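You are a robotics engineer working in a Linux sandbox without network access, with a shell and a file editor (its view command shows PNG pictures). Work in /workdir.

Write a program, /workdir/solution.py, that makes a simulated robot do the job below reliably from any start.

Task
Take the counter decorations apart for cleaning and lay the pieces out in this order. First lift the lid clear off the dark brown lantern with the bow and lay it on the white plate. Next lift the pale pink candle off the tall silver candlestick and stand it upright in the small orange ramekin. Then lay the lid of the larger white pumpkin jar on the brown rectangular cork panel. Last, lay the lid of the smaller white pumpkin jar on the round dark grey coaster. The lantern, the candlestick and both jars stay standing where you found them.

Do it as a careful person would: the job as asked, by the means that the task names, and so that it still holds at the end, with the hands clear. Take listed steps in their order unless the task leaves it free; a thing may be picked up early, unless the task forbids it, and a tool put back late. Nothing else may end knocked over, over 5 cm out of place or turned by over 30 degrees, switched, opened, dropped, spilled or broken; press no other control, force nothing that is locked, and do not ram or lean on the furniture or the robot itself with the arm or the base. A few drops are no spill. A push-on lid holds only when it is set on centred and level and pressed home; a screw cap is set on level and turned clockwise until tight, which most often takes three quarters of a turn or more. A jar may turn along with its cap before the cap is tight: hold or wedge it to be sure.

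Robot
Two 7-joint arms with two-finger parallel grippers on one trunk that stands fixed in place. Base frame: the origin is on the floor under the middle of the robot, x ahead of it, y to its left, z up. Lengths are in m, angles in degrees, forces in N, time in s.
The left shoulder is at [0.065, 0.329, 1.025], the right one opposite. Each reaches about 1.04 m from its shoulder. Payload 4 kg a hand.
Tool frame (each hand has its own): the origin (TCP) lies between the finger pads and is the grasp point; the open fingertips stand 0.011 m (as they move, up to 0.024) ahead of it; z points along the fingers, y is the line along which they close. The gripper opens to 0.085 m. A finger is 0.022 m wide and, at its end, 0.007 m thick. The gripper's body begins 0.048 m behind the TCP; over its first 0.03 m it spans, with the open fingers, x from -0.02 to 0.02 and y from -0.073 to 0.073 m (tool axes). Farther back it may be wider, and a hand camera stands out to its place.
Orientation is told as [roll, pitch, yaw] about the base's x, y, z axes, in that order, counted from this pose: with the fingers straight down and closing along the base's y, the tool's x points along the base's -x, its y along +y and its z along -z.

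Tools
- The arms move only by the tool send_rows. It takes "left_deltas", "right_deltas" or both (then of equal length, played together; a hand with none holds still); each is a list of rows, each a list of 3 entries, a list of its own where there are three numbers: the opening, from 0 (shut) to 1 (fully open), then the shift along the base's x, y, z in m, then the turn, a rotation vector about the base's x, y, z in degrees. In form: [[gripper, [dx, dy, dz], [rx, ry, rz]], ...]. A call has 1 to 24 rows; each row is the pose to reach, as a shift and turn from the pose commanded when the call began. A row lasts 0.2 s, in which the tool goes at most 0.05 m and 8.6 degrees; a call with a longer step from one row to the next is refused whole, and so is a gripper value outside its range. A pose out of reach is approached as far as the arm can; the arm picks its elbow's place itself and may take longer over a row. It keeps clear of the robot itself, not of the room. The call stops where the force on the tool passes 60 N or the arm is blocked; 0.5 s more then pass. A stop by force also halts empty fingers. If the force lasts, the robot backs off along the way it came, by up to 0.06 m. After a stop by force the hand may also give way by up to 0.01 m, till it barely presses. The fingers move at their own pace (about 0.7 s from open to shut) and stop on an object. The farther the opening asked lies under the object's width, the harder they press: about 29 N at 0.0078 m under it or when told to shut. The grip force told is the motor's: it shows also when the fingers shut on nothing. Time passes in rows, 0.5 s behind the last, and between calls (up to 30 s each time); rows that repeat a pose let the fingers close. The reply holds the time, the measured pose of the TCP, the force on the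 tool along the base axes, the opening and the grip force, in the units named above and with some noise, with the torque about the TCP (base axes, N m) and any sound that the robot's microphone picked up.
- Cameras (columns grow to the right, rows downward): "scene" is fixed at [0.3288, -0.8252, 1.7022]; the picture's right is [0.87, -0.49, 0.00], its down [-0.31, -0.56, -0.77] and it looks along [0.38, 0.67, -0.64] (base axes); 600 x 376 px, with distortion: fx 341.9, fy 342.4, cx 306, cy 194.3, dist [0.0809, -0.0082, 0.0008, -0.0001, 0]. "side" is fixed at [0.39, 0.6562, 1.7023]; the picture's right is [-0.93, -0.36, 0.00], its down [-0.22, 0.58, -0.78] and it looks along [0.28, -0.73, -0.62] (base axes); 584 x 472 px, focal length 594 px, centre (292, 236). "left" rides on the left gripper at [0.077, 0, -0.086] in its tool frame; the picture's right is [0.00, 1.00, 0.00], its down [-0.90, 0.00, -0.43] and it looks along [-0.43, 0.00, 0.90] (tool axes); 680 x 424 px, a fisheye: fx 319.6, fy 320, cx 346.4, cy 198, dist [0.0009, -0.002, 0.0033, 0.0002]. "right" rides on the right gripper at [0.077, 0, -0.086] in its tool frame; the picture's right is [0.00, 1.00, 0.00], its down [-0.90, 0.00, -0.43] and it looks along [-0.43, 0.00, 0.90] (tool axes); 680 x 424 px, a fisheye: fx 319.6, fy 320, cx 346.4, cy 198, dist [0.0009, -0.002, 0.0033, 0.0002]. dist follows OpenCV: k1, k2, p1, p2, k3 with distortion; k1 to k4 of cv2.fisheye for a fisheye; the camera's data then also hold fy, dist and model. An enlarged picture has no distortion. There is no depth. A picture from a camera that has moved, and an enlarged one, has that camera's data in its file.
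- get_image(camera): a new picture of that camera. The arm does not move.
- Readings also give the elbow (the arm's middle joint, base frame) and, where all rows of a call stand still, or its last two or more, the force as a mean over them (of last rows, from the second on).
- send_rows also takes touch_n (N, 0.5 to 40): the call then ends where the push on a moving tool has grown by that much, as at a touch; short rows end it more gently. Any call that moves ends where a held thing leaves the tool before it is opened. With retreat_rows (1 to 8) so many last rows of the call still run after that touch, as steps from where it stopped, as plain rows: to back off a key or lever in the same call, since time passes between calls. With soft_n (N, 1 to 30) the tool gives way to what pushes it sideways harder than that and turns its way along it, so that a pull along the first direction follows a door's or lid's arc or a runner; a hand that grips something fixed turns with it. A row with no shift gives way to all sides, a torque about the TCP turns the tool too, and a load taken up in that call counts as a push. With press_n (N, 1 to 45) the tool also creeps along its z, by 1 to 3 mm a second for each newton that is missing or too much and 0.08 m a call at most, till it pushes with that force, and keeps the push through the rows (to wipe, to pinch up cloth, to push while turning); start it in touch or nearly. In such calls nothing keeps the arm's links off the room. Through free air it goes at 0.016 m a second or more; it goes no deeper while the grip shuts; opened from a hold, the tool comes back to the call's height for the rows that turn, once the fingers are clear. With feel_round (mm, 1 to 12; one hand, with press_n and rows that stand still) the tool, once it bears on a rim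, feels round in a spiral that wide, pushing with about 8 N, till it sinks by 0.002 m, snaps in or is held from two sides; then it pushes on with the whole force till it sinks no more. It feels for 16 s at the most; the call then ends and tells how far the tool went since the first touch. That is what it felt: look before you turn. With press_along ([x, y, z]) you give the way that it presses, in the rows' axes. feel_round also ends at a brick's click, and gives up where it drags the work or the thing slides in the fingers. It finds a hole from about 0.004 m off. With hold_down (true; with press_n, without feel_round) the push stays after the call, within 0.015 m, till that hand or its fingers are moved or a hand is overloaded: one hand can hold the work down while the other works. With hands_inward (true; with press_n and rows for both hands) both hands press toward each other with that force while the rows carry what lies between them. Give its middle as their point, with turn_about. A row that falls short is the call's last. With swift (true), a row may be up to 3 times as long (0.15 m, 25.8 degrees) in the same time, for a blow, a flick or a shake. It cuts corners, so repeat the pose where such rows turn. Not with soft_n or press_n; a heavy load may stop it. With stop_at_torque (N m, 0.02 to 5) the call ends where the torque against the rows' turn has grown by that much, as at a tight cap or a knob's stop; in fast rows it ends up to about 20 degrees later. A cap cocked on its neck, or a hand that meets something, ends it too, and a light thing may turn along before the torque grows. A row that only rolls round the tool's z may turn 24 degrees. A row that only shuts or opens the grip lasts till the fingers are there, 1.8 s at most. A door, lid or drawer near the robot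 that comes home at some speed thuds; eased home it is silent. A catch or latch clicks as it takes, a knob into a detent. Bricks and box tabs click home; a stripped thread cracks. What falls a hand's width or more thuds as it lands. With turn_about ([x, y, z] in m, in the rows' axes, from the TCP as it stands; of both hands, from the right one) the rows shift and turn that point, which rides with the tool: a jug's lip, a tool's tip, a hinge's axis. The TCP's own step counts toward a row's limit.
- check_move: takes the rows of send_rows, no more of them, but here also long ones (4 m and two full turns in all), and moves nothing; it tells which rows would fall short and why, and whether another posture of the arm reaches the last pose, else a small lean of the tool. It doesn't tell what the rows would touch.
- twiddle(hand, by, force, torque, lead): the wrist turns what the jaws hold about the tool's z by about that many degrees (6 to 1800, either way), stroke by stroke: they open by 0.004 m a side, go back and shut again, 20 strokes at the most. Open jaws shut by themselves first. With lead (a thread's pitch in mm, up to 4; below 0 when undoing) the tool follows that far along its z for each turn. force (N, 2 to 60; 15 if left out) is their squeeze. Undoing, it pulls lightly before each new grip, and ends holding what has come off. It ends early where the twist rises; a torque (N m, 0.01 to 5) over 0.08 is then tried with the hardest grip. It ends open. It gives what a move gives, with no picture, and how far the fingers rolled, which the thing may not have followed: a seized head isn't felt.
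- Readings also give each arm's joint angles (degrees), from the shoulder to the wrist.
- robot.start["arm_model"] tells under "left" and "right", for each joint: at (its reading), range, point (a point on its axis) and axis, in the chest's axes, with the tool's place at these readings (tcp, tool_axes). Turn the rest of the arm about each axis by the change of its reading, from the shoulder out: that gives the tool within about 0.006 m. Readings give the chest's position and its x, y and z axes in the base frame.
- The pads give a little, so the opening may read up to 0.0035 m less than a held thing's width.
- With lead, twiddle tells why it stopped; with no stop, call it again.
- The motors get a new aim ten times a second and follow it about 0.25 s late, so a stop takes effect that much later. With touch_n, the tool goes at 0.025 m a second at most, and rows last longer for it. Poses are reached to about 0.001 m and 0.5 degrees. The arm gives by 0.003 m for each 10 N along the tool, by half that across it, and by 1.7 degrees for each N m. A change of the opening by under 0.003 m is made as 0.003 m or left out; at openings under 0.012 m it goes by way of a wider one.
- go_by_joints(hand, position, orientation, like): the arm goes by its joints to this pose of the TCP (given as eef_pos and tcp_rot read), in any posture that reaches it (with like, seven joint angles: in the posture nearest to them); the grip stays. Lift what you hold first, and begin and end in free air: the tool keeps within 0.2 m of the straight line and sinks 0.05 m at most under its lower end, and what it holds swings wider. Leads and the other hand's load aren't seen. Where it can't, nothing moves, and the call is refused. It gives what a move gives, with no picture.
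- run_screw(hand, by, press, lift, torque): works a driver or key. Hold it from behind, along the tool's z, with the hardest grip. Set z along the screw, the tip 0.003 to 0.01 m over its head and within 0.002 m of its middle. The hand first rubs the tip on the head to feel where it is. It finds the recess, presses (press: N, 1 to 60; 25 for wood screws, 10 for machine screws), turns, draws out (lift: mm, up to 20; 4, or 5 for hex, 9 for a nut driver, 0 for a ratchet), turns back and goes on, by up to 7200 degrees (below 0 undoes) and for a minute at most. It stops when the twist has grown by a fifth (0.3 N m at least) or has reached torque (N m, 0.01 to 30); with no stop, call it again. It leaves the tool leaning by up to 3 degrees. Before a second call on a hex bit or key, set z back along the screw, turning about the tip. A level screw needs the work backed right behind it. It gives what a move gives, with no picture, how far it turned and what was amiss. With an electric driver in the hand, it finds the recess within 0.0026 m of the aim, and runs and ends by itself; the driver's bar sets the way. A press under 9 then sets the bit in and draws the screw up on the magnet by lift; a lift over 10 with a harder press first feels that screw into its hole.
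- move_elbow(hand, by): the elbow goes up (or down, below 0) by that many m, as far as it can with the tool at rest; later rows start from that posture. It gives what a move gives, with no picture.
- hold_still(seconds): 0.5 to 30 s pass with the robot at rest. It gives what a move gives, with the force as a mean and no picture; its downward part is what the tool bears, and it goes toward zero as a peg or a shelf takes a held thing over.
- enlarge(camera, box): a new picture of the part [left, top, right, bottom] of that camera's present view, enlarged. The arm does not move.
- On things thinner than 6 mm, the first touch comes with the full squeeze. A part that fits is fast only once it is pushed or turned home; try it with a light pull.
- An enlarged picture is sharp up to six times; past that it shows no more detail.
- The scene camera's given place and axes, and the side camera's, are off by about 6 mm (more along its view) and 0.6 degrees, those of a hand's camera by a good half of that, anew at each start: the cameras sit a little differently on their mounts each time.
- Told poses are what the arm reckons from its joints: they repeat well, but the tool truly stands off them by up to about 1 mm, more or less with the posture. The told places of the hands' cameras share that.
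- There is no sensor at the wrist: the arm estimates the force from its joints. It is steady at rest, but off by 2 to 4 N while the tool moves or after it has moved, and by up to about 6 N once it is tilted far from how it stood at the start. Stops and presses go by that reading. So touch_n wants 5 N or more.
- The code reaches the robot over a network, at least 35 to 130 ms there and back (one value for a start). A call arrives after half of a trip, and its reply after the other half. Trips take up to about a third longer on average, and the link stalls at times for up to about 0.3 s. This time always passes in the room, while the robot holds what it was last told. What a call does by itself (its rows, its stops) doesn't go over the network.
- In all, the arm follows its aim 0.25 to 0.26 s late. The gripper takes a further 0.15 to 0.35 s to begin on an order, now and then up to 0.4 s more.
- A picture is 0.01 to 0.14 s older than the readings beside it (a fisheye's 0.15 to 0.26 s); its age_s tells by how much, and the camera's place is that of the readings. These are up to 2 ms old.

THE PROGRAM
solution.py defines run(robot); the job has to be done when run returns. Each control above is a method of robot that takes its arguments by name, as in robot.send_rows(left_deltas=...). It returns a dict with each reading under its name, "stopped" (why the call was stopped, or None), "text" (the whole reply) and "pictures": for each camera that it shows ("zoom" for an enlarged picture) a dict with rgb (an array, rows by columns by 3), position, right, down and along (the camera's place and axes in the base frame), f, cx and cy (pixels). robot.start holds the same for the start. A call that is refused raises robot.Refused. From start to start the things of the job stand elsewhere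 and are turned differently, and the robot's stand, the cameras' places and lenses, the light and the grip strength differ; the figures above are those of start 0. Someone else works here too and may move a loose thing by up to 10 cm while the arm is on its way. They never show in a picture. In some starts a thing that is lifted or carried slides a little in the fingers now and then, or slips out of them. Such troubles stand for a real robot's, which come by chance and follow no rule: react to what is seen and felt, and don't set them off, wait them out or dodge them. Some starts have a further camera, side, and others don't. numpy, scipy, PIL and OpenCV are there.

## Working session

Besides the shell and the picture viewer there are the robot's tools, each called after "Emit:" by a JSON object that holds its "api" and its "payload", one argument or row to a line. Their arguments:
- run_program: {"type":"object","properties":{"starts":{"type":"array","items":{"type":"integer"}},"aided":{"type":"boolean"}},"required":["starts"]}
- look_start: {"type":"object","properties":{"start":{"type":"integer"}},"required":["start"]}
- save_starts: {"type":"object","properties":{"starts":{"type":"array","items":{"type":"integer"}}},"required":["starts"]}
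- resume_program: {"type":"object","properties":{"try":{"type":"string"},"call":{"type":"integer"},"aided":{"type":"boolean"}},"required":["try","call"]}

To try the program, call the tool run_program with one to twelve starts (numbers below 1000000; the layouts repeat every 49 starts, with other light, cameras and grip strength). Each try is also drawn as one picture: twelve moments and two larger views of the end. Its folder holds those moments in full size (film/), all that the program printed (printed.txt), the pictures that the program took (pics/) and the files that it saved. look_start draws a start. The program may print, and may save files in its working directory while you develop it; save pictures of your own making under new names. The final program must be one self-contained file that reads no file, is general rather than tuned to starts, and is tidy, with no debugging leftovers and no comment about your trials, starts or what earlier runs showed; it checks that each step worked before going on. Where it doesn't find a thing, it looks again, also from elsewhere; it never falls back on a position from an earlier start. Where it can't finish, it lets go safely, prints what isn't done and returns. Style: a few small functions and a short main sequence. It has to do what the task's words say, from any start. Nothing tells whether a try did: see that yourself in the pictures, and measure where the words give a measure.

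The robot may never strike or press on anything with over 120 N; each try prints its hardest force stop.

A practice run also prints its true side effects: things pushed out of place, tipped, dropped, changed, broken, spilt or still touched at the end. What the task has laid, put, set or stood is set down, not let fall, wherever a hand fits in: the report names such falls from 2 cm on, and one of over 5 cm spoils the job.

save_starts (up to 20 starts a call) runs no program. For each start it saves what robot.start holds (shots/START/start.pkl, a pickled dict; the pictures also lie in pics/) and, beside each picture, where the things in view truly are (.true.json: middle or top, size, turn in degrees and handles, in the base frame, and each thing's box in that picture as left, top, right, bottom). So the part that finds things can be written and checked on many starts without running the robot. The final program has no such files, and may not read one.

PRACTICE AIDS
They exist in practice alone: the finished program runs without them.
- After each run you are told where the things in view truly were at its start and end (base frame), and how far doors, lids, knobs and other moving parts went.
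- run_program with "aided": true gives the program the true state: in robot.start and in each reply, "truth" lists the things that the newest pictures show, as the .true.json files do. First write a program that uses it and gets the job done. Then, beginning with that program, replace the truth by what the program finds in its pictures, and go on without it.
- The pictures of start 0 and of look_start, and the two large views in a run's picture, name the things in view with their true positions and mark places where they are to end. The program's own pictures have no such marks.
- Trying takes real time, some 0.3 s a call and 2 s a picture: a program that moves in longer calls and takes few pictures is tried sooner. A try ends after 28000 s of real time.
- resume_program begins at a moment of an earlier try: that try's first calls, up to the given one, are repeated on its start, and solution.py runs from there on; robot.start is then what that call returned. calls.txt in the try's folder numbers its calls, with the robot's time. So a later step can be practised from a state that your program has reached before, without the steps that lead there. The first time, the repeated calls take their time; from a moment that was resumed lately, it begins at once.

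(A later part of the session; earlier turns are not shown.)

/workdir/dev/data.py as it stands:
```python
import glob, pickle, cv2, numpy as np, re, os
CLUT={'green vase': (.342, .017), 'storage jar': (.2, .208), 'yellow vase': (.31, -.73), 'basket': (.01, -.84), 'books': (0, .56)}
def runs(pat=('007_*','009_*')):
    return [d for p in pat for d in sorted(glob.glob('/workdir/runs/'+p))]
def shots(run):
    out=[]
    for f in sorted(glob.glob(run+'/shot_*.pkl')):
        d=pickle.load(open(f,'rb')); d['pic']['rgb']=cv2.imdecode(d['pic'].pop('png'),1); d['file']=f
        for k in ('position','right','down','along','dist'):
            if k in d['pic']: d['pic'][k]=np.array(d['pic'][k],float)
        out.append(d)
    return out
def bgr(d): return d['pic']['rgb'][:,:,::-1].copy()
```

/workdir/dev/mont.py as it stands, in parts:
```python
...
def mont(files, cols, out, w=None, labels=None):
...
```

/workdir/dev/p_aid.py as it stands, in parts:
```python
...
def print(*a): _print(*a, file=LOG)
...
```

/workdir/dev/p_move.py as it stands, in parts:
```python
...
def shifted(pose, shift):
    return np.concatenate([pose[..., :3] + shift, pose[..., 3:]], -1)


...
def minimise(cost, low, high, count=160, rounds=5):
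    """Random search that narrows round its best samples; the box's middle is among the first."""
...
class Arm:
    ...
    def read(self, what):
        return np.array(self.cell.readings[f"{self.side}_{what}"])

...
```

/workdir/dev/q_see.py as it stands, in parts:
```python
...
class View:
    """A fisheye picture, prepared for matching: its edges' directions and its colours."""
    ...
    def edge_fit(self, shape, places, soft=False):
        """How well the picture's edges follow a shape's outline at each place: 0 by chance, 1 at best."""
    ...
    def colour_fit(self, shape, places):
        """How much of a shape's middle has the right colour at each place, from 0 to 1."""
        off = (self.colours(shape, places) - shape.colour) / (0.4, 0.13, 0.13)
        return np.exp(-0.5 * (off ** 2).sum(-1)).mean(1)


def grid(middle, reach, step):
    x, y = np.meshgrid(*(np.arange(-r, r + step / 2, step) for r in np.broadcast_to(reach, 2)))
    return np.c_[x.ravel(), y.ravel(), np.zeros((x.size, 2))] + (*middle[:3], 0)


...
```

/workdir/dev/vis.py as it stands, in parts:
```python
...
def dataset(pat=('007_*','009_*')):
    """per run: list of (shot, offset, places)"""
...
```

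```bash
cd /workdir; cat dev/fake.py dev/mont.py dev/t7.py; ls runs; ls runs/009* | head -60; cat dev/base.py
```

```text
"""Kinematic stand-in for the robot, to test the planner offline."""
import sys, pickle; sys.path.insert(0,'/workdir/dev')
import numpy as np
from tab import truth as tr
def load(files):
    g={}; exec(''.join(open('/workdir/dev/'+f).read() for f in files),g); return g
class Fake:
    class Refused(Exception): pass
    def __init__(s,g,n,move=None):
        s.g=g; s.start=pickle.load(open(f'/workdir/shots/{n}/start.pkl','rb')); s.T=tr(n)
        if move: move(s.T)
        s.start['truth']=[t for t in s.T.values() if 'size' in t]
        class C: robot=s
        s.arms={k:g['Arm'](C,k) for k in('left','right')}; s.r={k:v for k,v in s.start.items() if k.startswith(('left_','right_'))}; s.held=None
    def reply(s): return dict(s.r,stopped=None,text='',truth=[t for t in s.T.values() if 'size' in t],pictures={})
    def setq(s,side,q):
        Rot=s.g['Rotation']; P,A,R=s.arms[side].chain(q); s.r[side+'_joint angles']=np.degrees(q[0]); s.r[side+'_eef_pos']=P[0,7]
        s.r[side+'_tcp_rot']=Rot.from_matrix(R[0]@s.g['FINGERS_DOWN']).as_euler('xyz',degrees=True)
    def pose(s,p,R):
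        h=np.degrees(np.arctan2(R[0,1],-R[1,1])); return np.r_[p,h,np.degrees(np.arctan2(R[:,2]@s.g['ahead'](h),-R[2,2]))][None]
    def go_by_joints(s,hand,position,orientation,like):
        R=s.g['Rotation'].from_euler('xyz',orientation,degrees=True).as_matrix()@s.g['FINGERS_DOWN']
        s.setq(hand,s.arms[hand].track(np.radians([like]),s.pose(position,R),30)[0]); return s.reply()
    def send_rows(s,touch_n=None,**k):
        Rot=s.g['Rotation']; (side,rows),=k.items(); side=side[:-7]
        p=np.array(s.r[side+'_eef_pos']); R=Rot.from_euler('xyz',s.r[side+'_tcp_rot'],degrees=True).as_matrix()@s.g['FINGERS_DOWN']; q=np.radians([s.r[side+'_joint angles']])
        if touch_n: rows=rows[:len(rows)//2]
        for g,d,t in rows:
            q=s.arms[side].track(q,s.pose(p+d,Rot.from_rotvec(t,degrees=True).as_matrix()@R),4)[0]
        s.setq(side,q); p2=s.r[side+'_eef_pos']
        if g>0: s.r[side+'_width']=g*0.085; s.held=s.held if s.held and s.held[0]!=side else None
        elif not s.held:
            n=min((n for n in s.T if n.endswith(('lid','candle')) and 'size' in s.T[n]),key=lambda n:np.linalg.norm(s.T[n]['centre']-p2))
            s.held=(side,n,(s.T[n]['centre']-p2)@R); s.r[side+'_width']=0.0417 if 'lantern' in n else 0.023
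        if s.held and s.held[0]==side:
            t=s.T[s.held[1]]; c=p2+s.arms[side].chain(q)[2][0]@s.held[2]; t['centre']=c; t['foot_top_z']=[c[2]-t['size'][2]/2,0]
        return dict(s.reply(),stopped='touch' if touch_n else None)
    def hold_still(s,seconds): return s.reply()
if __name__=='__main__':
    for n in map(int,sys.argv[1:]):
        g=load(['p_head.py','p_move.py','p_job0.py','p_aid.py']); g['SHOT']=lambda *a:None
        print('== start',n); g['run'](Fake(g,n))
import sys, cv2, numpy as np
def mont(files, cols, out, w=None, labels=None):
    ims=[cv2.imread(f) if isinstance(f,str) else f for f in files]
    if w: ims=[cv2.resize(i,(w,int(i.shape[0]*w/i.shape[1])),interpolation=cv2.INTER_AREA if i.shape[1]>w else cv2.INTER_CUBIC) for i in ims]
    H=max(i.shape[0] for i in ims); W=max(i.shape[1] for i in ims)
    rows=(len(ims)+cols-1)//cols
    M=np.zeros((rows*H,cols*W,3),np.uint8)
    for k,i in enumerate(ims):
        M[k//cols*H:k//cols*H+i.shape[0],k%cols*W:k%cols*W+i.shape[1]]=i
        if labels: cv2.putText(M,str(labels[k]),(k%cols*W+4,k//cols*H+16),0,0.55,(0,255,0),2)
    cv2.imwrite(out,M)
if __name__=='__main__':
    out=sys.argv[1]; cols=int(sys.argv[2]); w=int(sys.argv[3]); f=sys.argv[4:]
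    mont(f,cols,out,w or None,labels=[x.split('/')[-1][:-4] if 'shots' not in x else x.split('/')[1] for x in f])
exec(open('/workdir/dev/vis.py').read())
USE={'knob':('entry lantern lid','watch done plate','own done plate'),'lantern lid':('entry lantern lid','watch done plate'),'candle':('entry candle','survey'),'large lid':('entry large lid','watch done cork','own done cork','survey'),
 'small lid':('entry small lid','watch done coaster','own done coaster','survey'),'plate':('survey','watch entry plate'),'ramekin':('watch entry ramekin','entry lantern lid'),'coaster':('survey','watch entry coaster'),'cork panel':('survey','watch entry cork'),
 'large jar':('survey',),'small jar':('survey',),'green vase':('survey',),'yellow vase':('survey',),'storage jar':('survey',),'basket':('survey',),'lantern':('survey',),'candlestick':('survey',)}
names=sys.argv[1].split(',')
items={n:[] for n in names}
for r,D in dataset():
    for s,o,T in D:
        v=None
        for n in names:
            if s['tag'].startswith(USE[n]) and (n not in s['true'] or s['true'][n][4]<2):
                v=v or View(s['pic'],o)
                c=T[n][None]+np.c_[np.random.default_rng(0).normal(0,.003,(40,2)),np.zeros((40,2))]
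                if v.edge_fit(SHAPES[n],c).max()>0.18:
                    w=View.__new__(View); w.__dict__.update(v.__dict__); w.picture={k:x for k,x in v.picture.items() if k!='rgb'}; w.soft=None; w.colour=None
                    col=np.median(v.colours(SHAPES[n],T[n][None])[0],0)
                    items[n].append((w,T[n][None],col))
for n in names:
    sh=SHAPES[n]; I=items[n]
    def f(sh): return np.mean([v.edge_fit(sh,t)[0] for v,t,_ in I])
    best=b0=f(sh); box=any(sh.core)
    for step in(.002,.002,.001,.001,.0005):
        for k in range(len(sh.profile)):
            for j in range(2):
                for d in(step,-step):
                    P=np.array(sh.profile,float); c=list(sh.core)
                    if box and j==0: c[k]+=d
                    elif k==0 and j==1: continue
                    else: P[k,j]+=d
                    if (np.diff(P[:,1])<0.003).any(): continue
                    q=sh._replace(core=tuple(c),profile=P); t=f(q)
                    if t>best+2e-3: best,sh=t,q; break
    C=np.array([c for *_,c in I]); C=C[C[:,0]<5]
    print(n,len(I),'%.2f->%.2f'%(b0,best),np.round(sh.core,4),np.round(sh.profile,4).tolist(),'col',np.median(C,0).round(2),C.std(0).round(2),flush=True)
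003_start0
003_start2
004_start2
005_start2
006_start3
007_start0
007_start21
007_start5
008_start21
009_start50
009_start51
009_start52
009_start53
009_start55
009_start56
009_start57
009_start58
009_start59
009_start60
009_start61
009_start62
010_start53
011_start21
011_start51
011_start53
011_start55
011_start59
012_start55
013_start59
014_start53
014_start55
014_start59
014_start62
015_start53
016_start53
016_start55
016_start59
016_start62
runs/009_start50:
calls.txt
film
film.png
log.txt
pics
printed.txt
shot_01.pkl
shot_02.pkl
shot_03.pkl
shot_04.pkl
shot_05.pkl
shot_06.pkl
shot_07.pkl
shot_08.pkl
shot_09.pkl
shot_10.pkl
shot_11.pkl
shot_12.pkl
shot_13.pkl
shot_14.pkl
shot_15.pkl
shot_16.pkl
shot_17.pkl
shot_18.pkl
shot_19.pkl
shot_20.pkl
shot_21.pkl
shot_22.pkl
shot_23.pkl
shot_24.pkl
shot_25.pkl
shot_26.pkl
shot_27.pkl
shot_28.pkl
shot_29.pkl
shot_30.pkl
shot_31.pkl
shot_32.pkl
shot_33.pkl
shot_34.pkl
shot_35.pkl
shot_36.pkl
solution.py

runs/009_start51:
calls.txt
film
film.png
log.txt
pics
printed.txt
shot_01.pkl
shot_02.pkl
shot_03.pkl
shot_04.pkl
shot_05.pkl
shot_06.pkl
shot_07.pkl
shot_08.pkl
import numpy as np, cv2, pickle
from scipy.spatial.transform import Rotation as Rot
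DOWN=np.diag([-1.,1.,-1.])
def orient(az,tilt,roll=180):
    return (Rot.from_euler('z',az,degrees=True)*Rot.from_euler('y',-tilt,degrees=True)*Rot.from_euler('z',roll,degrees=True)).as_matrix()@DOWN
class Arm:
    def __init__(s,robot,side):
        s.r=robot; s.side=side; s.grip=1.0; s.note(robot.start)
    def note(s,o):
        s.o=o; s.p=np.array(o[s.side+'_eef_pos']); s.R=Rot.from_euler('xyz',o[s.side+'_tcp_rot'],degrees=True).as_matrix()@DOWN
        s.q=np.array(o[s.side+'_joint angles']); s.w=o[s.side+'_width']; s.F=np.array(o[s.side+'_wrist_force'])
    def rows(s,rows,**k):
        o=s.r.send_rows(**{s.side+'_deltas':rows},**k); s.note(o); return o
    def go(s,p=None,R=None,grip=None,step=0.04,turn=7.5,**k):
        p=s.p if p is None else np.array(p,float); R=s.R if R is None else R
        if grip is not None: s.grip=grip
        while True:
            d=p-s.p; rv=Rot.from_matrix(R@s.R.T).as_rotvec(degrees=True)
            n=max(1,int(np.ceil(max(np.linalg.norm(d)/step,np.linalg.norm(rv)/turn))))
            o=s.rows([[s.grip,(d*i/n).tolist(),(rv*i/n).tolist()] for i in range(1,min(n,24)+1)],**k)
            if n<=24 or o['stopped']: return o
    def info(s,tag=''):
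        print(tag,s.side,'p',s.p,'q',s.q,'elbow',s.o[s.side+'_elbow'],'w',s.w,'F',s.F,'ff',s.o[s.side+'_finger_force'],s.o['stopped'],'t',s.o['clock'])
def project(p,P):
    P=np.asarray(P,float); c=(P-p['position'])@np.array([p['right'],p['down'],p['along']]).T
    x,y,z=c[...,0],c[...,1],c[...,2]
    m=p.get('model')
    if m=='fisheye':
        r=np.hypot(x,y)+1e-12; t=np.arctan2(r,z); k=p['dist']; t2=t*t
        s=t*(1+t2*(k[0]+t2*(k[1]+t2*(k[2]+t2*k[3]))))/r; a,b=x*s,y*s
    else:
        z=np.maximum(z,1e-3); a,b=x/z,y/z
        if m=='radial':
            k1,k2,p1,p2,k3=p['dist']; r2=a*a+b*b; g=1+r2*(k1+r2*(k2+r2*k3))
            a,b=a*g+2*p1*a*b+p2*(r2+2*a*a), b*g+p1*(r2+2*b*b)+2*p2*a*b
    return np.stack([p['cx']+p['f']*a,p['cy']+p.get('fy',p['f'])*b],-1)
def zoom(robot,cam,P,rad):
    p=robot.get_image(camera=cam)['pictures'][cam]
    u,v=project(p,P); r=p['f']*rad/np.linalg.norm(P-p['position'])
    try: return robot.enlarge(camera=cam,box=[int(u-r),int(v-r),int(u+r),int(v+r)])['pictures']['zoom']
    except robot.Refused as e: print('zoom',e)
def truth(o): return {t['name']:np.array(t['centre']) for t in o['truth']}
def rpy(R): return Rot.from_matrix(R@DOWN).as_euler('xyz',degrees=True).tolist()
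def joints(arm,p,R,like):
    o=arm.r.go_by_joints(hand=arm.side,position=list(map(float,p)),orientation=rpy(R),like=list(map(float,like))); arm.note(o); return o
```

View /workdir/start0/pics/000_scene.png

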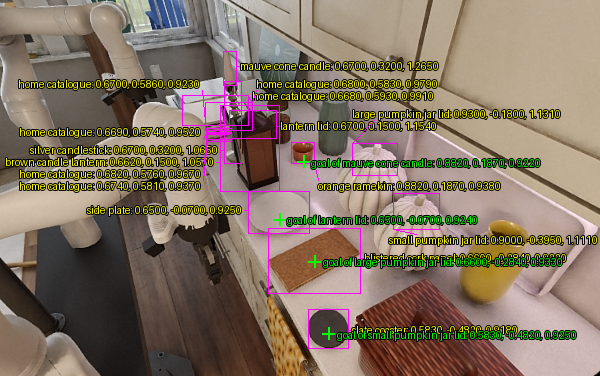

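```bash
cd /workdir/dev; cat > v1.py <<'E'
exec(open('/workdir/dev/vis.py').read())
S=[s for s in shots('/workdir/runs/009_start50') if s['cam']!='scene']
for i,s in enumerate(S): print(i,s['cam'],s['tag'])
mont([bgr(s) for s in S[:12]],3,'m1.png',labels=[f"{i} {s['tag']}" for i,s in enumerate(S)])
E
python3 v1.py
```

```text
0 left survey
1 left survey
2 right survey
3 right survey
4 left entry lantern lid
5 left carry lantern lid
6 right watch entry plate
7 right watch hover plate
8 right watch done plate
9 left own done plate
10 right entry candle
11 right carry candle
12 left watch entry ramekin
13 left watch hover ramekin
14 left watch done ramekin
15 right own done ramekin
16 right entry large lid
17 right carry large lid
18 left watch entry cork panel
19 left watch hover cork panel
20 left watch done cork panel
21 right own done cork panel
22 right entry small lid
23 right carry small lid
24 left watch entry coaster
25 left watch hover coaster
26 left watch done coaster
27 right own done coaster
28 left end
29 right end
```

View /workdir/dev/m1.png

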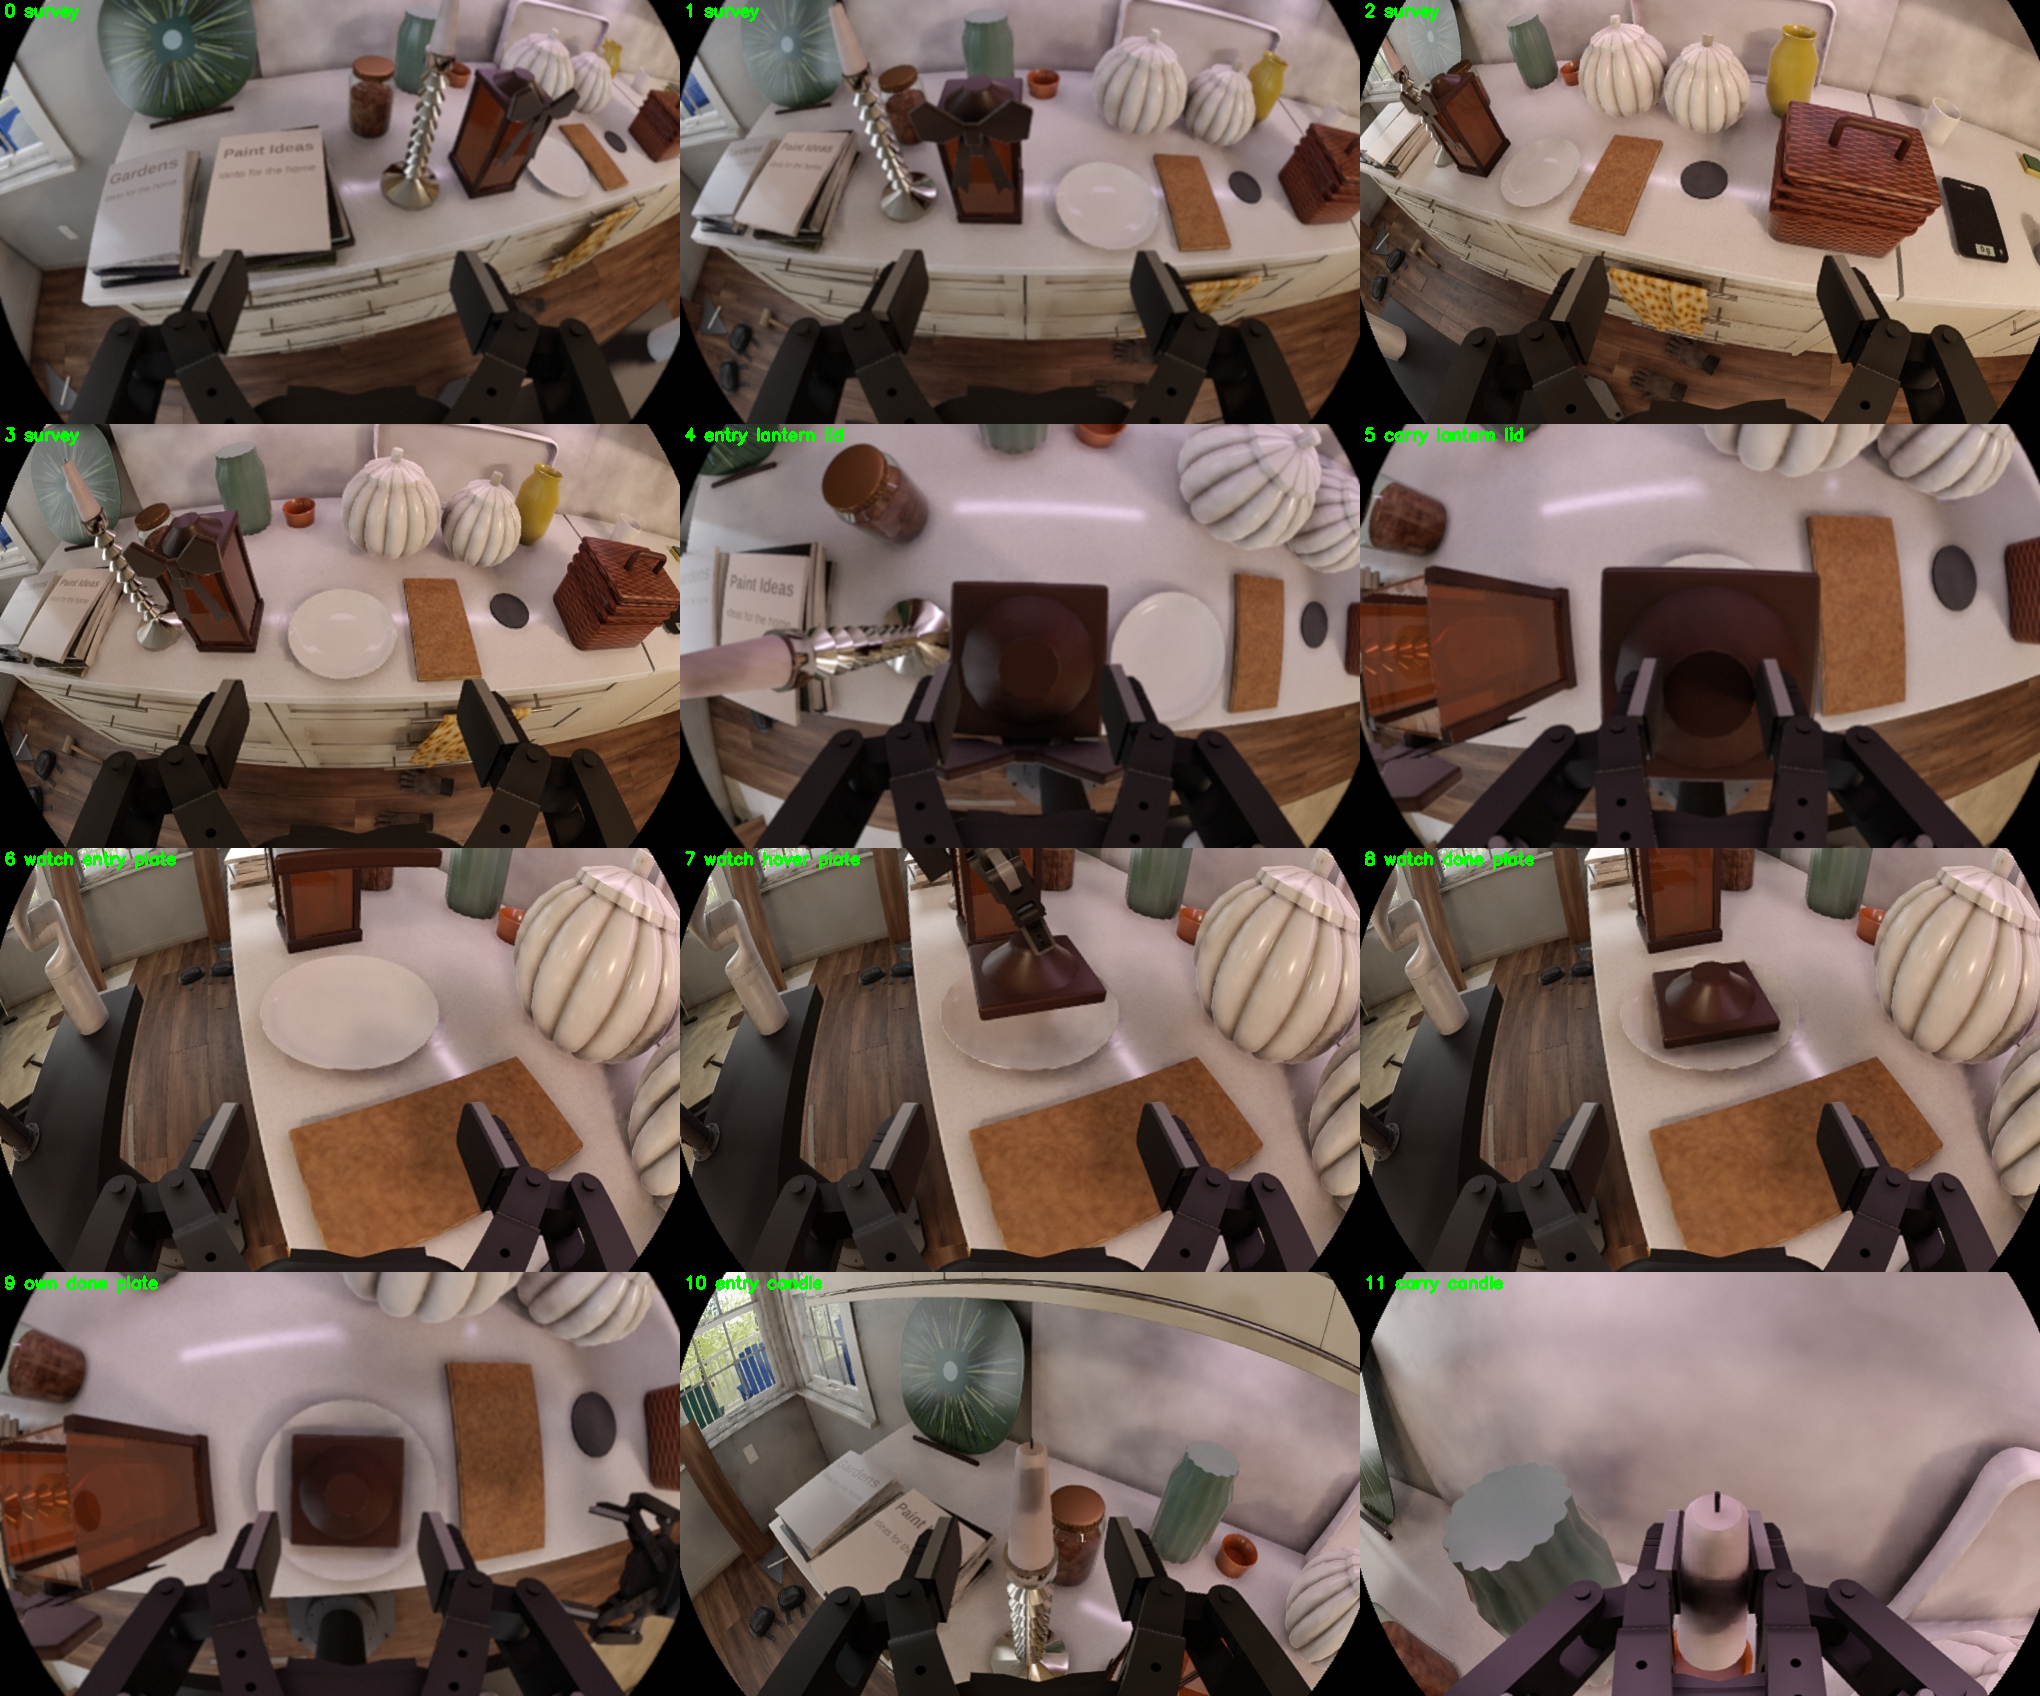

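```bash
cd /workdir/dev; cat > q_head.py <<'E'
"""Take the counter decorations apart and lay the pieces out."""
from collections import namedtuple

import cv2
import numpy as np
from scipy.spatial.distance import cdist
from scipy.spatial.transform import Rotation

UP = np.array([0.0, 0.0, 1.0])
COUNTER, COUNTER_DEPTH = 0.915, 0.61
CABINET_FROM_EDGE, CABINET_UNDERSIDE = 0.275, 1.366

Shape = namedtuple("Shape", "core profile colour rims ribbed", defaults=(None, (), False))
SHAPES = {
    "lantern": Shape((0.057, 0.057), [(0, 0), (0, 0.217)], (-1.08, 0.34, 0.2)),
    "bow": Shape((0.008, 0.075), [(0, 0.1), (0, 0.285)]),
    "lantern lid": Shape((0.059, 0.059), [(0, 0), (0, 0.014)], (-1.22, 0.28, 0.05)),
    "knob": Shape((0, 0), [(0.0505, 0.012), (0.028, 0.04), (0.02, 0.045)], (-1.23, 0.35, 0.13), (0, 2)),
    "candlestick": Shape((0, 0), [(0.062, 0), (0.021, 0.04), (0.021, 0.3)], (-0.43, 0.02, 0.05), (0,)),
    "candle": Shape((0, 0), [(0.019, 0), (0.013, 0.05), (0.0075, 0.1)], (-0.13, 0.06, 0.05), (2,)),
    "large jar": Shape((0, 0), [(0.067, 0), (0.1, 0.04), (0.113, 0.09), (0.106, 0.125), (0.094, 0.159), (0.067, 0.185)], (0, 0, 0.03), (), True),
    "small jar": Shape((0, 0), [(0.059, 0), (0.085, 0.035), (0.096, 0.078), (0.094, 0.112), (0.078, 0.141), (0.059, 0.165)], (0, 0, 0.03), (), True),
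    "large lid": Shape((0, 0), [(0.067, 0), (0.063, 0.014), (0.0112, 0.038), (0.0125, 0.06)], (0.06, 0.02, -0.02), (0, 1, 3), True),
    "small lid": Shape((0, 0), [(0.058, 0), (0.053, 0.014), (0.0112, 0.037), (0.0112, 0.06)], (0.06, 0.02, -0.02), (0, 1, 3), True),
    "plate": Shape((0, 0), [(0.06, 0), (0.1, 0.02)], (0.05, 0, 0), (1,)),
    "ramekin": Shape((0, 0), [(0.038, 0), (0.042, 0.046)], (-0.9, 0.6, 0.2), (0, 1)),
    "cork panel": Shape((0.119, 0.059), [(0, 0), (0, 0.013)], (-0.53, 0.29, 0.35)),
    "coaster": Shape((0, 0), [(0.046, 0), (0.048, 0.005)], (-0.87, 0.04, -0.02), (0, 1)),
    "green vase": Shape((0, 0), [(0.048, 0), (0.059, 0.03), (0.059, 0.18), (0.048, 0.21), (0.046, 0.225)], (-0.59, -0.13, 0.11), (0, 4)),
    "yellow vase": Shape((0, 0), [(0.038, 0), (0.054, 0.06), (0.055, 0.15), (0.034, 0.2), (0.035, 0.223)], (-0.45, 0.1, 0.71), (0, 4)),
    "storage jar": Shape((0, 0), [(0.045, 0), (0.048, 0.14), (0.043, 0.168)], (-1.01, 0.3, 0.14), (0, 2)),
    "basket": Shape((0.082, 0.123), [(0, 0), (0, 0.184)], (-1.08, 0.45, 0.2)),
}


class Trouble(Exception):
    """A step did not go as it should."""


E
cat > t8.py <<'E'
exec(open('/workdir/dev/vis.py').read())
import time
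GROUP={'lantern':[('lantern',0),('lantern lid',.217)],'candlestick':[('candlestick',0),('candle',.3)],'large jar':[('large jar',0),('large lid',.185)],'small jar':[('small jar',0),('small lid',.165)]}
def fit(views,parts,places,soft=False):
    per=[]
    for v in views:
        per.append(np.mean([v.edge_fit(SHAPES[n],shifted(places,h*UP),soft)*(0.3+0.7*v.colour_fit(SHAPES[n],shifted(places,h*UP))) for n,h in parts],0))
    return np.mean(per,0)
def locate(views,parts,middle,reach,step=0.01,keep=3):
    shape=SHAPES[parts[0][0]]
    P=grid(middle,reach,step)
    c=np.mean([v.colour_fit(shape,P) for v in views],0)
    P=P[np.argsort(-c)[:2500 if not any(shape.core) else 400]]
    if any(shape.core):
        P=np.vstack([P+(0,0,0,a) for a in (range(-45,45,10) if shape.core[0]==shape.core[1] else range(-90,90,10))])
    s=fit(views,parts,P,True); out=[]
    for k in range(keep):
        p=P[np.argmax(s)]; s[np.linalg.norm(P[:,:2]-p[:2],axis=1)<0.04]=-1
        span=np.array([step,step,0,8*any(shape.core)])
        p=minimise(lambda q:-fit(views,parts,q),p-span,p+span,count=64,rounds=4)
        out.append((fit(views,parts,p[None])[0],p))
    return sorted(out,key=lambda o:-o[0])
if __name__=='__main__':
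  R={}
  for r,D in dataset():
    V=[View(s['pic'],o) for s,o,T in D[:4]]; T=D[3][2]
    for n in ['lantern','candlestick','large jar','small jar','plate','ramekin','cork panel','coaster','green vase','yellow vase','storage jar','basket']:
        t=time.time(); out=locate(V,GROUP.get(n,[(n,0)]),(0.8,-0.1,COUNTER),(0.35,0.8))
        e=out[0][1]-T[n]; R.setdefault(n,[]).append([out[0][0],out[1][0],e[0]*1e3,e[1]*1e3,(e[3]+45)%90-45 if any(SHAPES[n].core) else 0,time.time()-t])
  for n,a in R.items():
    a=np.array(a); print(n,'t %.2f'%a[:,5].mean()); 
    for k,l in enumerate(['best','2nd ','ex  ','ey  ','yaw ']): print('   ',l,' '.join(('%6.2f' if k<2 else '%6.1f')%x for x in a[:,k]))
E
time python3 t8.py
```

```text
lantern t 0.59
    best   0.20   0.28   0.21   0.24   0.21   0.20   0.16   0.19   0.26   0.22   0.24   0.24   0.27   0.19   0.17
    2nd    0.09   0.14   0.09   0.12   0.09   0.10   0.13   0.10   0.12   0.13   0.12   0.10   0.12   0.10   0.13
    ex      0.5    2.4   -2.6    0.9    0.8    8.8   10.0   -1.4   -0.2    0.6    0.0    5.6    3.1   11.0   -0.3
    ey      0.0   -0.1    3.3   -0.7    1.8    0.0    3.1    6.7    1.5    5.8    2.4    3.2    3.5    3.6    1.2
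    yaw    -2.0   -0.3    1.1   -0.5   -1.4   -0.1   -0.5    0.8    0.6   -0.3    0.1   -1.1    0.1   -0.1    0.1
candlestick t 0.26
    best   0.22   0.28   0.31   0.29   0.26   0.22   0.28   0.24   0.29   0.28   0.30   0.26   0.28   0.24   0.28
    2nd    0.14   0.16   0.12   0.13   0.13   0.15   0.13   0.16   0.13   0.16   0.16   0.13   0.15   0.12   0.15
    ex      1.3    2.4    2.3    1.1   -0.1   15.3    2.9    0.2   -1.5    0.5   -0.3    1.8   -0.5    0.2   -0.3
    ey     -1.1    2.2    0.7    0.3    2.5   10.0    3.5   -4.6   -0.0    4.4    2.2    1.9    5.8   -1.2    2.2
    yaw     0.0    0.0    0.0    0.0    0.0    0.0    0.0    0.0    0.0    0.0    0.0    0.0    0.0    0.0    0.0
large jar t 0.47
    best   0.30   0.29   0.24   0.31   0.25   0.23   0.25   0.22   0.28   0.27   0.31   0.30   0.29   0.21   0.25
    2nd    0.14   0.13   0.14   0.15   0.14   0.11   0.13   0.10   0.14   0.13   0.15   0.11   0.12   0.15   0.13
    ex      1.0    1.8  -10.0    0.1    2.1    8.6    0.0   -1.8   -2.4    0.9    0.4    5.4    5.5   10.0    1.2
    ey     -0.6   -2.1   -0.0   -2.4    2.1   -5.8    0.7    2.7   -0.7    5.0    1.1    0.7    3.1    1.5    2.1
    yaw     0.0    0.0    0.0    0.0    0.0    0.0    0.0    0.0    0.0    0.0    0.0    0.0    0.0    0.0    0.0
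small jar t 0.48
    best   0.24   0.30   0.25   0.29   0.24   0.25   0.21   0.21   0.29   0.28   0.30   0.28   0.26   0.21   0.24
    2nd    0.14   0.14   0.14   0.13   0.17   0.12   0.14   0.12   0.14   0.16   0.14   0.14   0.14   0.14   0.13
    ex      1.2    2.2   -2.6   -0.9   -0.9    5.1    0.0    3.7    0.1    1.2    0.6    3.6    7.0    7.7    3.5
    ey      0.6   -3.3   -1.5   -2.5    2.2   -8.6    0.6    3.6   -1.8    4.4    2.2   -1.9    0.4   -3.7   -1.0
    yaw     0.0    0.0    0.0    0.0    0.0    0.0    0.0    0.0    0.0    0.0    0.0    0.0    0.0    0.0    0.0
plate t 0.15
    best   0.72   0.81   0.71   0.85   0.64   0.58   0.49   0.56   0.78   0.85   0.83   0.68   0.72   0.45   0.52
    2nd    0.21   0.20   0.24   0.20   0.20   0.19   0.17   0.19   0.18   0.19   0.20   0.22   0.19   0.19   0.19
    ex      0.4    0.6   -1.6    0.4    0.4    2.6   -1.6   -1.7   -0.9    0.5   -0.1    1.4    1.8    2.3   -0.4
    ey      1.0   -0.6    2.3   -0.7    1.7   -3.1    4.8    3.0   -0.4    5.6    1.7    1.7    2.1    3.5    0.9
    yaw     0.0    0.0    0.0    0.0    0.0    0.0    0.0    0.0    0.0    0.0    0.0    0.0    0.0    0.0    0.0
ramekin t 0.23
    best   0.15   0.31   0.19   0.28   0.22   0.22   0.31   0.23   0.28   0.26   0.29   0.29   0.19   0.14   0.16
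    2nd    0.13   0.16   0.17   0.18   0.13   0.16   0.18   0.15   0.16   0.17   0.16   0.15   0.17   0.13   0.15
    ex   -162.0    4.9 -114.3    4.6   -2.2   12.7    2.3   -0.7    0.5    2.7    2.5    7.3    4.7 -108.9  -94.6
    ey   -792.1   -0.7 -836.5   -0.8    4.4   -1.4    4.9   -2.3   -2.7    7.1    2.3    3.4    3.0 -820.0 -777.3
    yaw     0.0    0.0    0.0    0.0    0.0    0.0    0.0    0.0    0.0    0.0    0.0    0.0    0.0    0.0    0.0
cork panel t 0.43
    best   0.75   0.83   0.73   0.85   0.75   0.75   0.65   0.70   0.72   0.86   0.90   0.72   0.80   0.44   0.75
    2nd    0.48   0.50   0.49   0.51   0.52   0.48   0.44   0.46   0.46   0.51   0.56   0.46   0.50   0.27   0.51
    ex      1.1    0.4   -6.1    0.0    1.2    2.0   -0.9   -5.1   -1.7    1.1   -0.4    1.7    3.8   -3.4    3.1
    ey     -0.9   -0.2    1.7    0.0    1.9   -2.5    4.7    3.2    0.7    6.3    2.3    2.2    2.1    2.0    1.9
    yaw    -0.4   -0.4    0.3    0.0    0.7   -0.2    0.0    0.5    0.2    0.3    0.3   -0.6    0.6    1.2    0.4
coaster t 0.21
    best   1.00   1.12   0.80   1.19   0.81   0.94   0.79   0.84   0.93   1.08   1.13   1.00   0.91   0.63   1.08
    2nd    0.23   0.23   0.21   0.25   0.28   0.13   0.28   0.22   0.24   0.20   0.26   0.21   0.21   0.19   0.17
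    ex     -0.2   -0.7   -4.2   -0.9    1.5    0.7   -2.8    0.9   -0.6    0.3   -0.3    0.9    3.8    3.2    4.0
    ey      0.2   -1.3    1.7   -0.9    0.8   -3.7    3.2    3.1   -0.8    5.7    0.8    0.8    0.7    0.7    1.1
    yaw     0.0    0.0    0.0    0.0    0.0    0.0    0.0    0.0    0.0    0.0    0.0    0.0    0.0    0.0    0.0
green vase t 0.18
    best   0.41   0.48   0.39   0.53   0.55   0.39   0.50   0.43   0.52   0.52   0.59   0.46   0.41   0.36   0.36
    2nd    0.14   0.15   0.17   0.18   0.17   0.14   0.16   0.16   0.16   0.17   0.15   0.17   0.13   0.17   0.23
    ex     -0.6    2.8    0.2   -1.7   -2.2   10.5    4.3    0.0   -2.0   -0.3   -4.4    9.2    3.3   11.4   -2.0
    ey     -0.8   -2.5   -0.7   -3.0    3.6   -3.7    4.3    7.4   -2.0    6.2    2.1    1.7    4.3   -1.6    0.9
    yaw     0.0    0.0    0.0    0.0    0.0    0.0    0.0    0.0    0.0    0.0    0.0    0.0    0.0    0.0    0.0
yellow vase t 0.17
    best   0.27   0.36   0.26   0.35   0.38   0.34   0.26   0.24   0.38   0.37   0.44   0.35   0.30   0.22   0.40
    2nd    0.11   0.17   0.16   0.15   0.16   0.16   0.16   0.13   0.16   0.14   0.14   0.17   0.16   0.13   0.18
    ex     -3.6   -0.4   -3.3   -3.2    0.4    3.4    7.5    1.9    2.7    1.3    1.0    3.5   10.3   -3.7    5.0
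    ey     -1.5   -3.4   -1.1   -2.2    3.2   -7.9   -2.4    2.6   -1.7    5.9    2.1   -3.0   -0.1   -7.3   -0.1
    yaw     0.0    0.0    0.0    0.0    0.0    0.0    0.0    0.0    0.0    0.0    0.0    0.0    0.0    0.0    0.0
storage jar t 0.19
    best   0.34   0.44   0.33   0.39   0.36   0.31   0.38   0.36   0.32   0.34   0.35   0.44   0.38   0.26   0.33
    2nd    0.16   0.16   0.17   0.17   0.14   0.14   0.18   0.16   0.15   0.15   0.14   0.17   0.17   0.14   0.18
    ex      2.8    5.4   -3.2    8.1    5.4    1.3   10.0    1.3   -3.3    0.9   -0.0    6.5    3.6   -2.1   -3.0
    ey     -0.7    2.1    1.7   -1.0    3.6   -0.7    5.0   -5.0   -1.4    7.2    2.6    4.4    7.3   -0.9    1.4
    yaw     0.0    0.0    0.0    0.0    0.0    0.0    0.0    0.0    0.0    0.0    0.0    0.0    0.0    0.0    0.0
basket t 0.67
    best   0.34   0.37   0.39   0.35   0.36   0.33   0.28   0.25   0.38   0.41   0.43   0.36   0.32   0.28   0.39
    2nd    0.23   0.25   0.24   0.23   0.21   0.21   0.20   0.19   0.21   0.26   0.22   0.25   0.21   0.20   0.23
    ex      1.9   -0.2   -6.5   -1.0    2.3   -0.1   -2.1   -5.1    1.0    3.1    1.8   -0.6    5.4   -4.3    5.0
    ey      0.5   -2.4    0.0   -2.0    1.0   -8.7    2.5    4.6   -3.1    4.6   -0.6   -0.6   -1.9    0.3    0.6
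    yaw     1.3    1.6    1.7    1.9    1.4    2.1    0.6    8.0    1.4    0.0    1.7    1.4   -0.0    4.4    0.4
real	1m6.210s
user	1m1.489s
sys	0m2.835s
```

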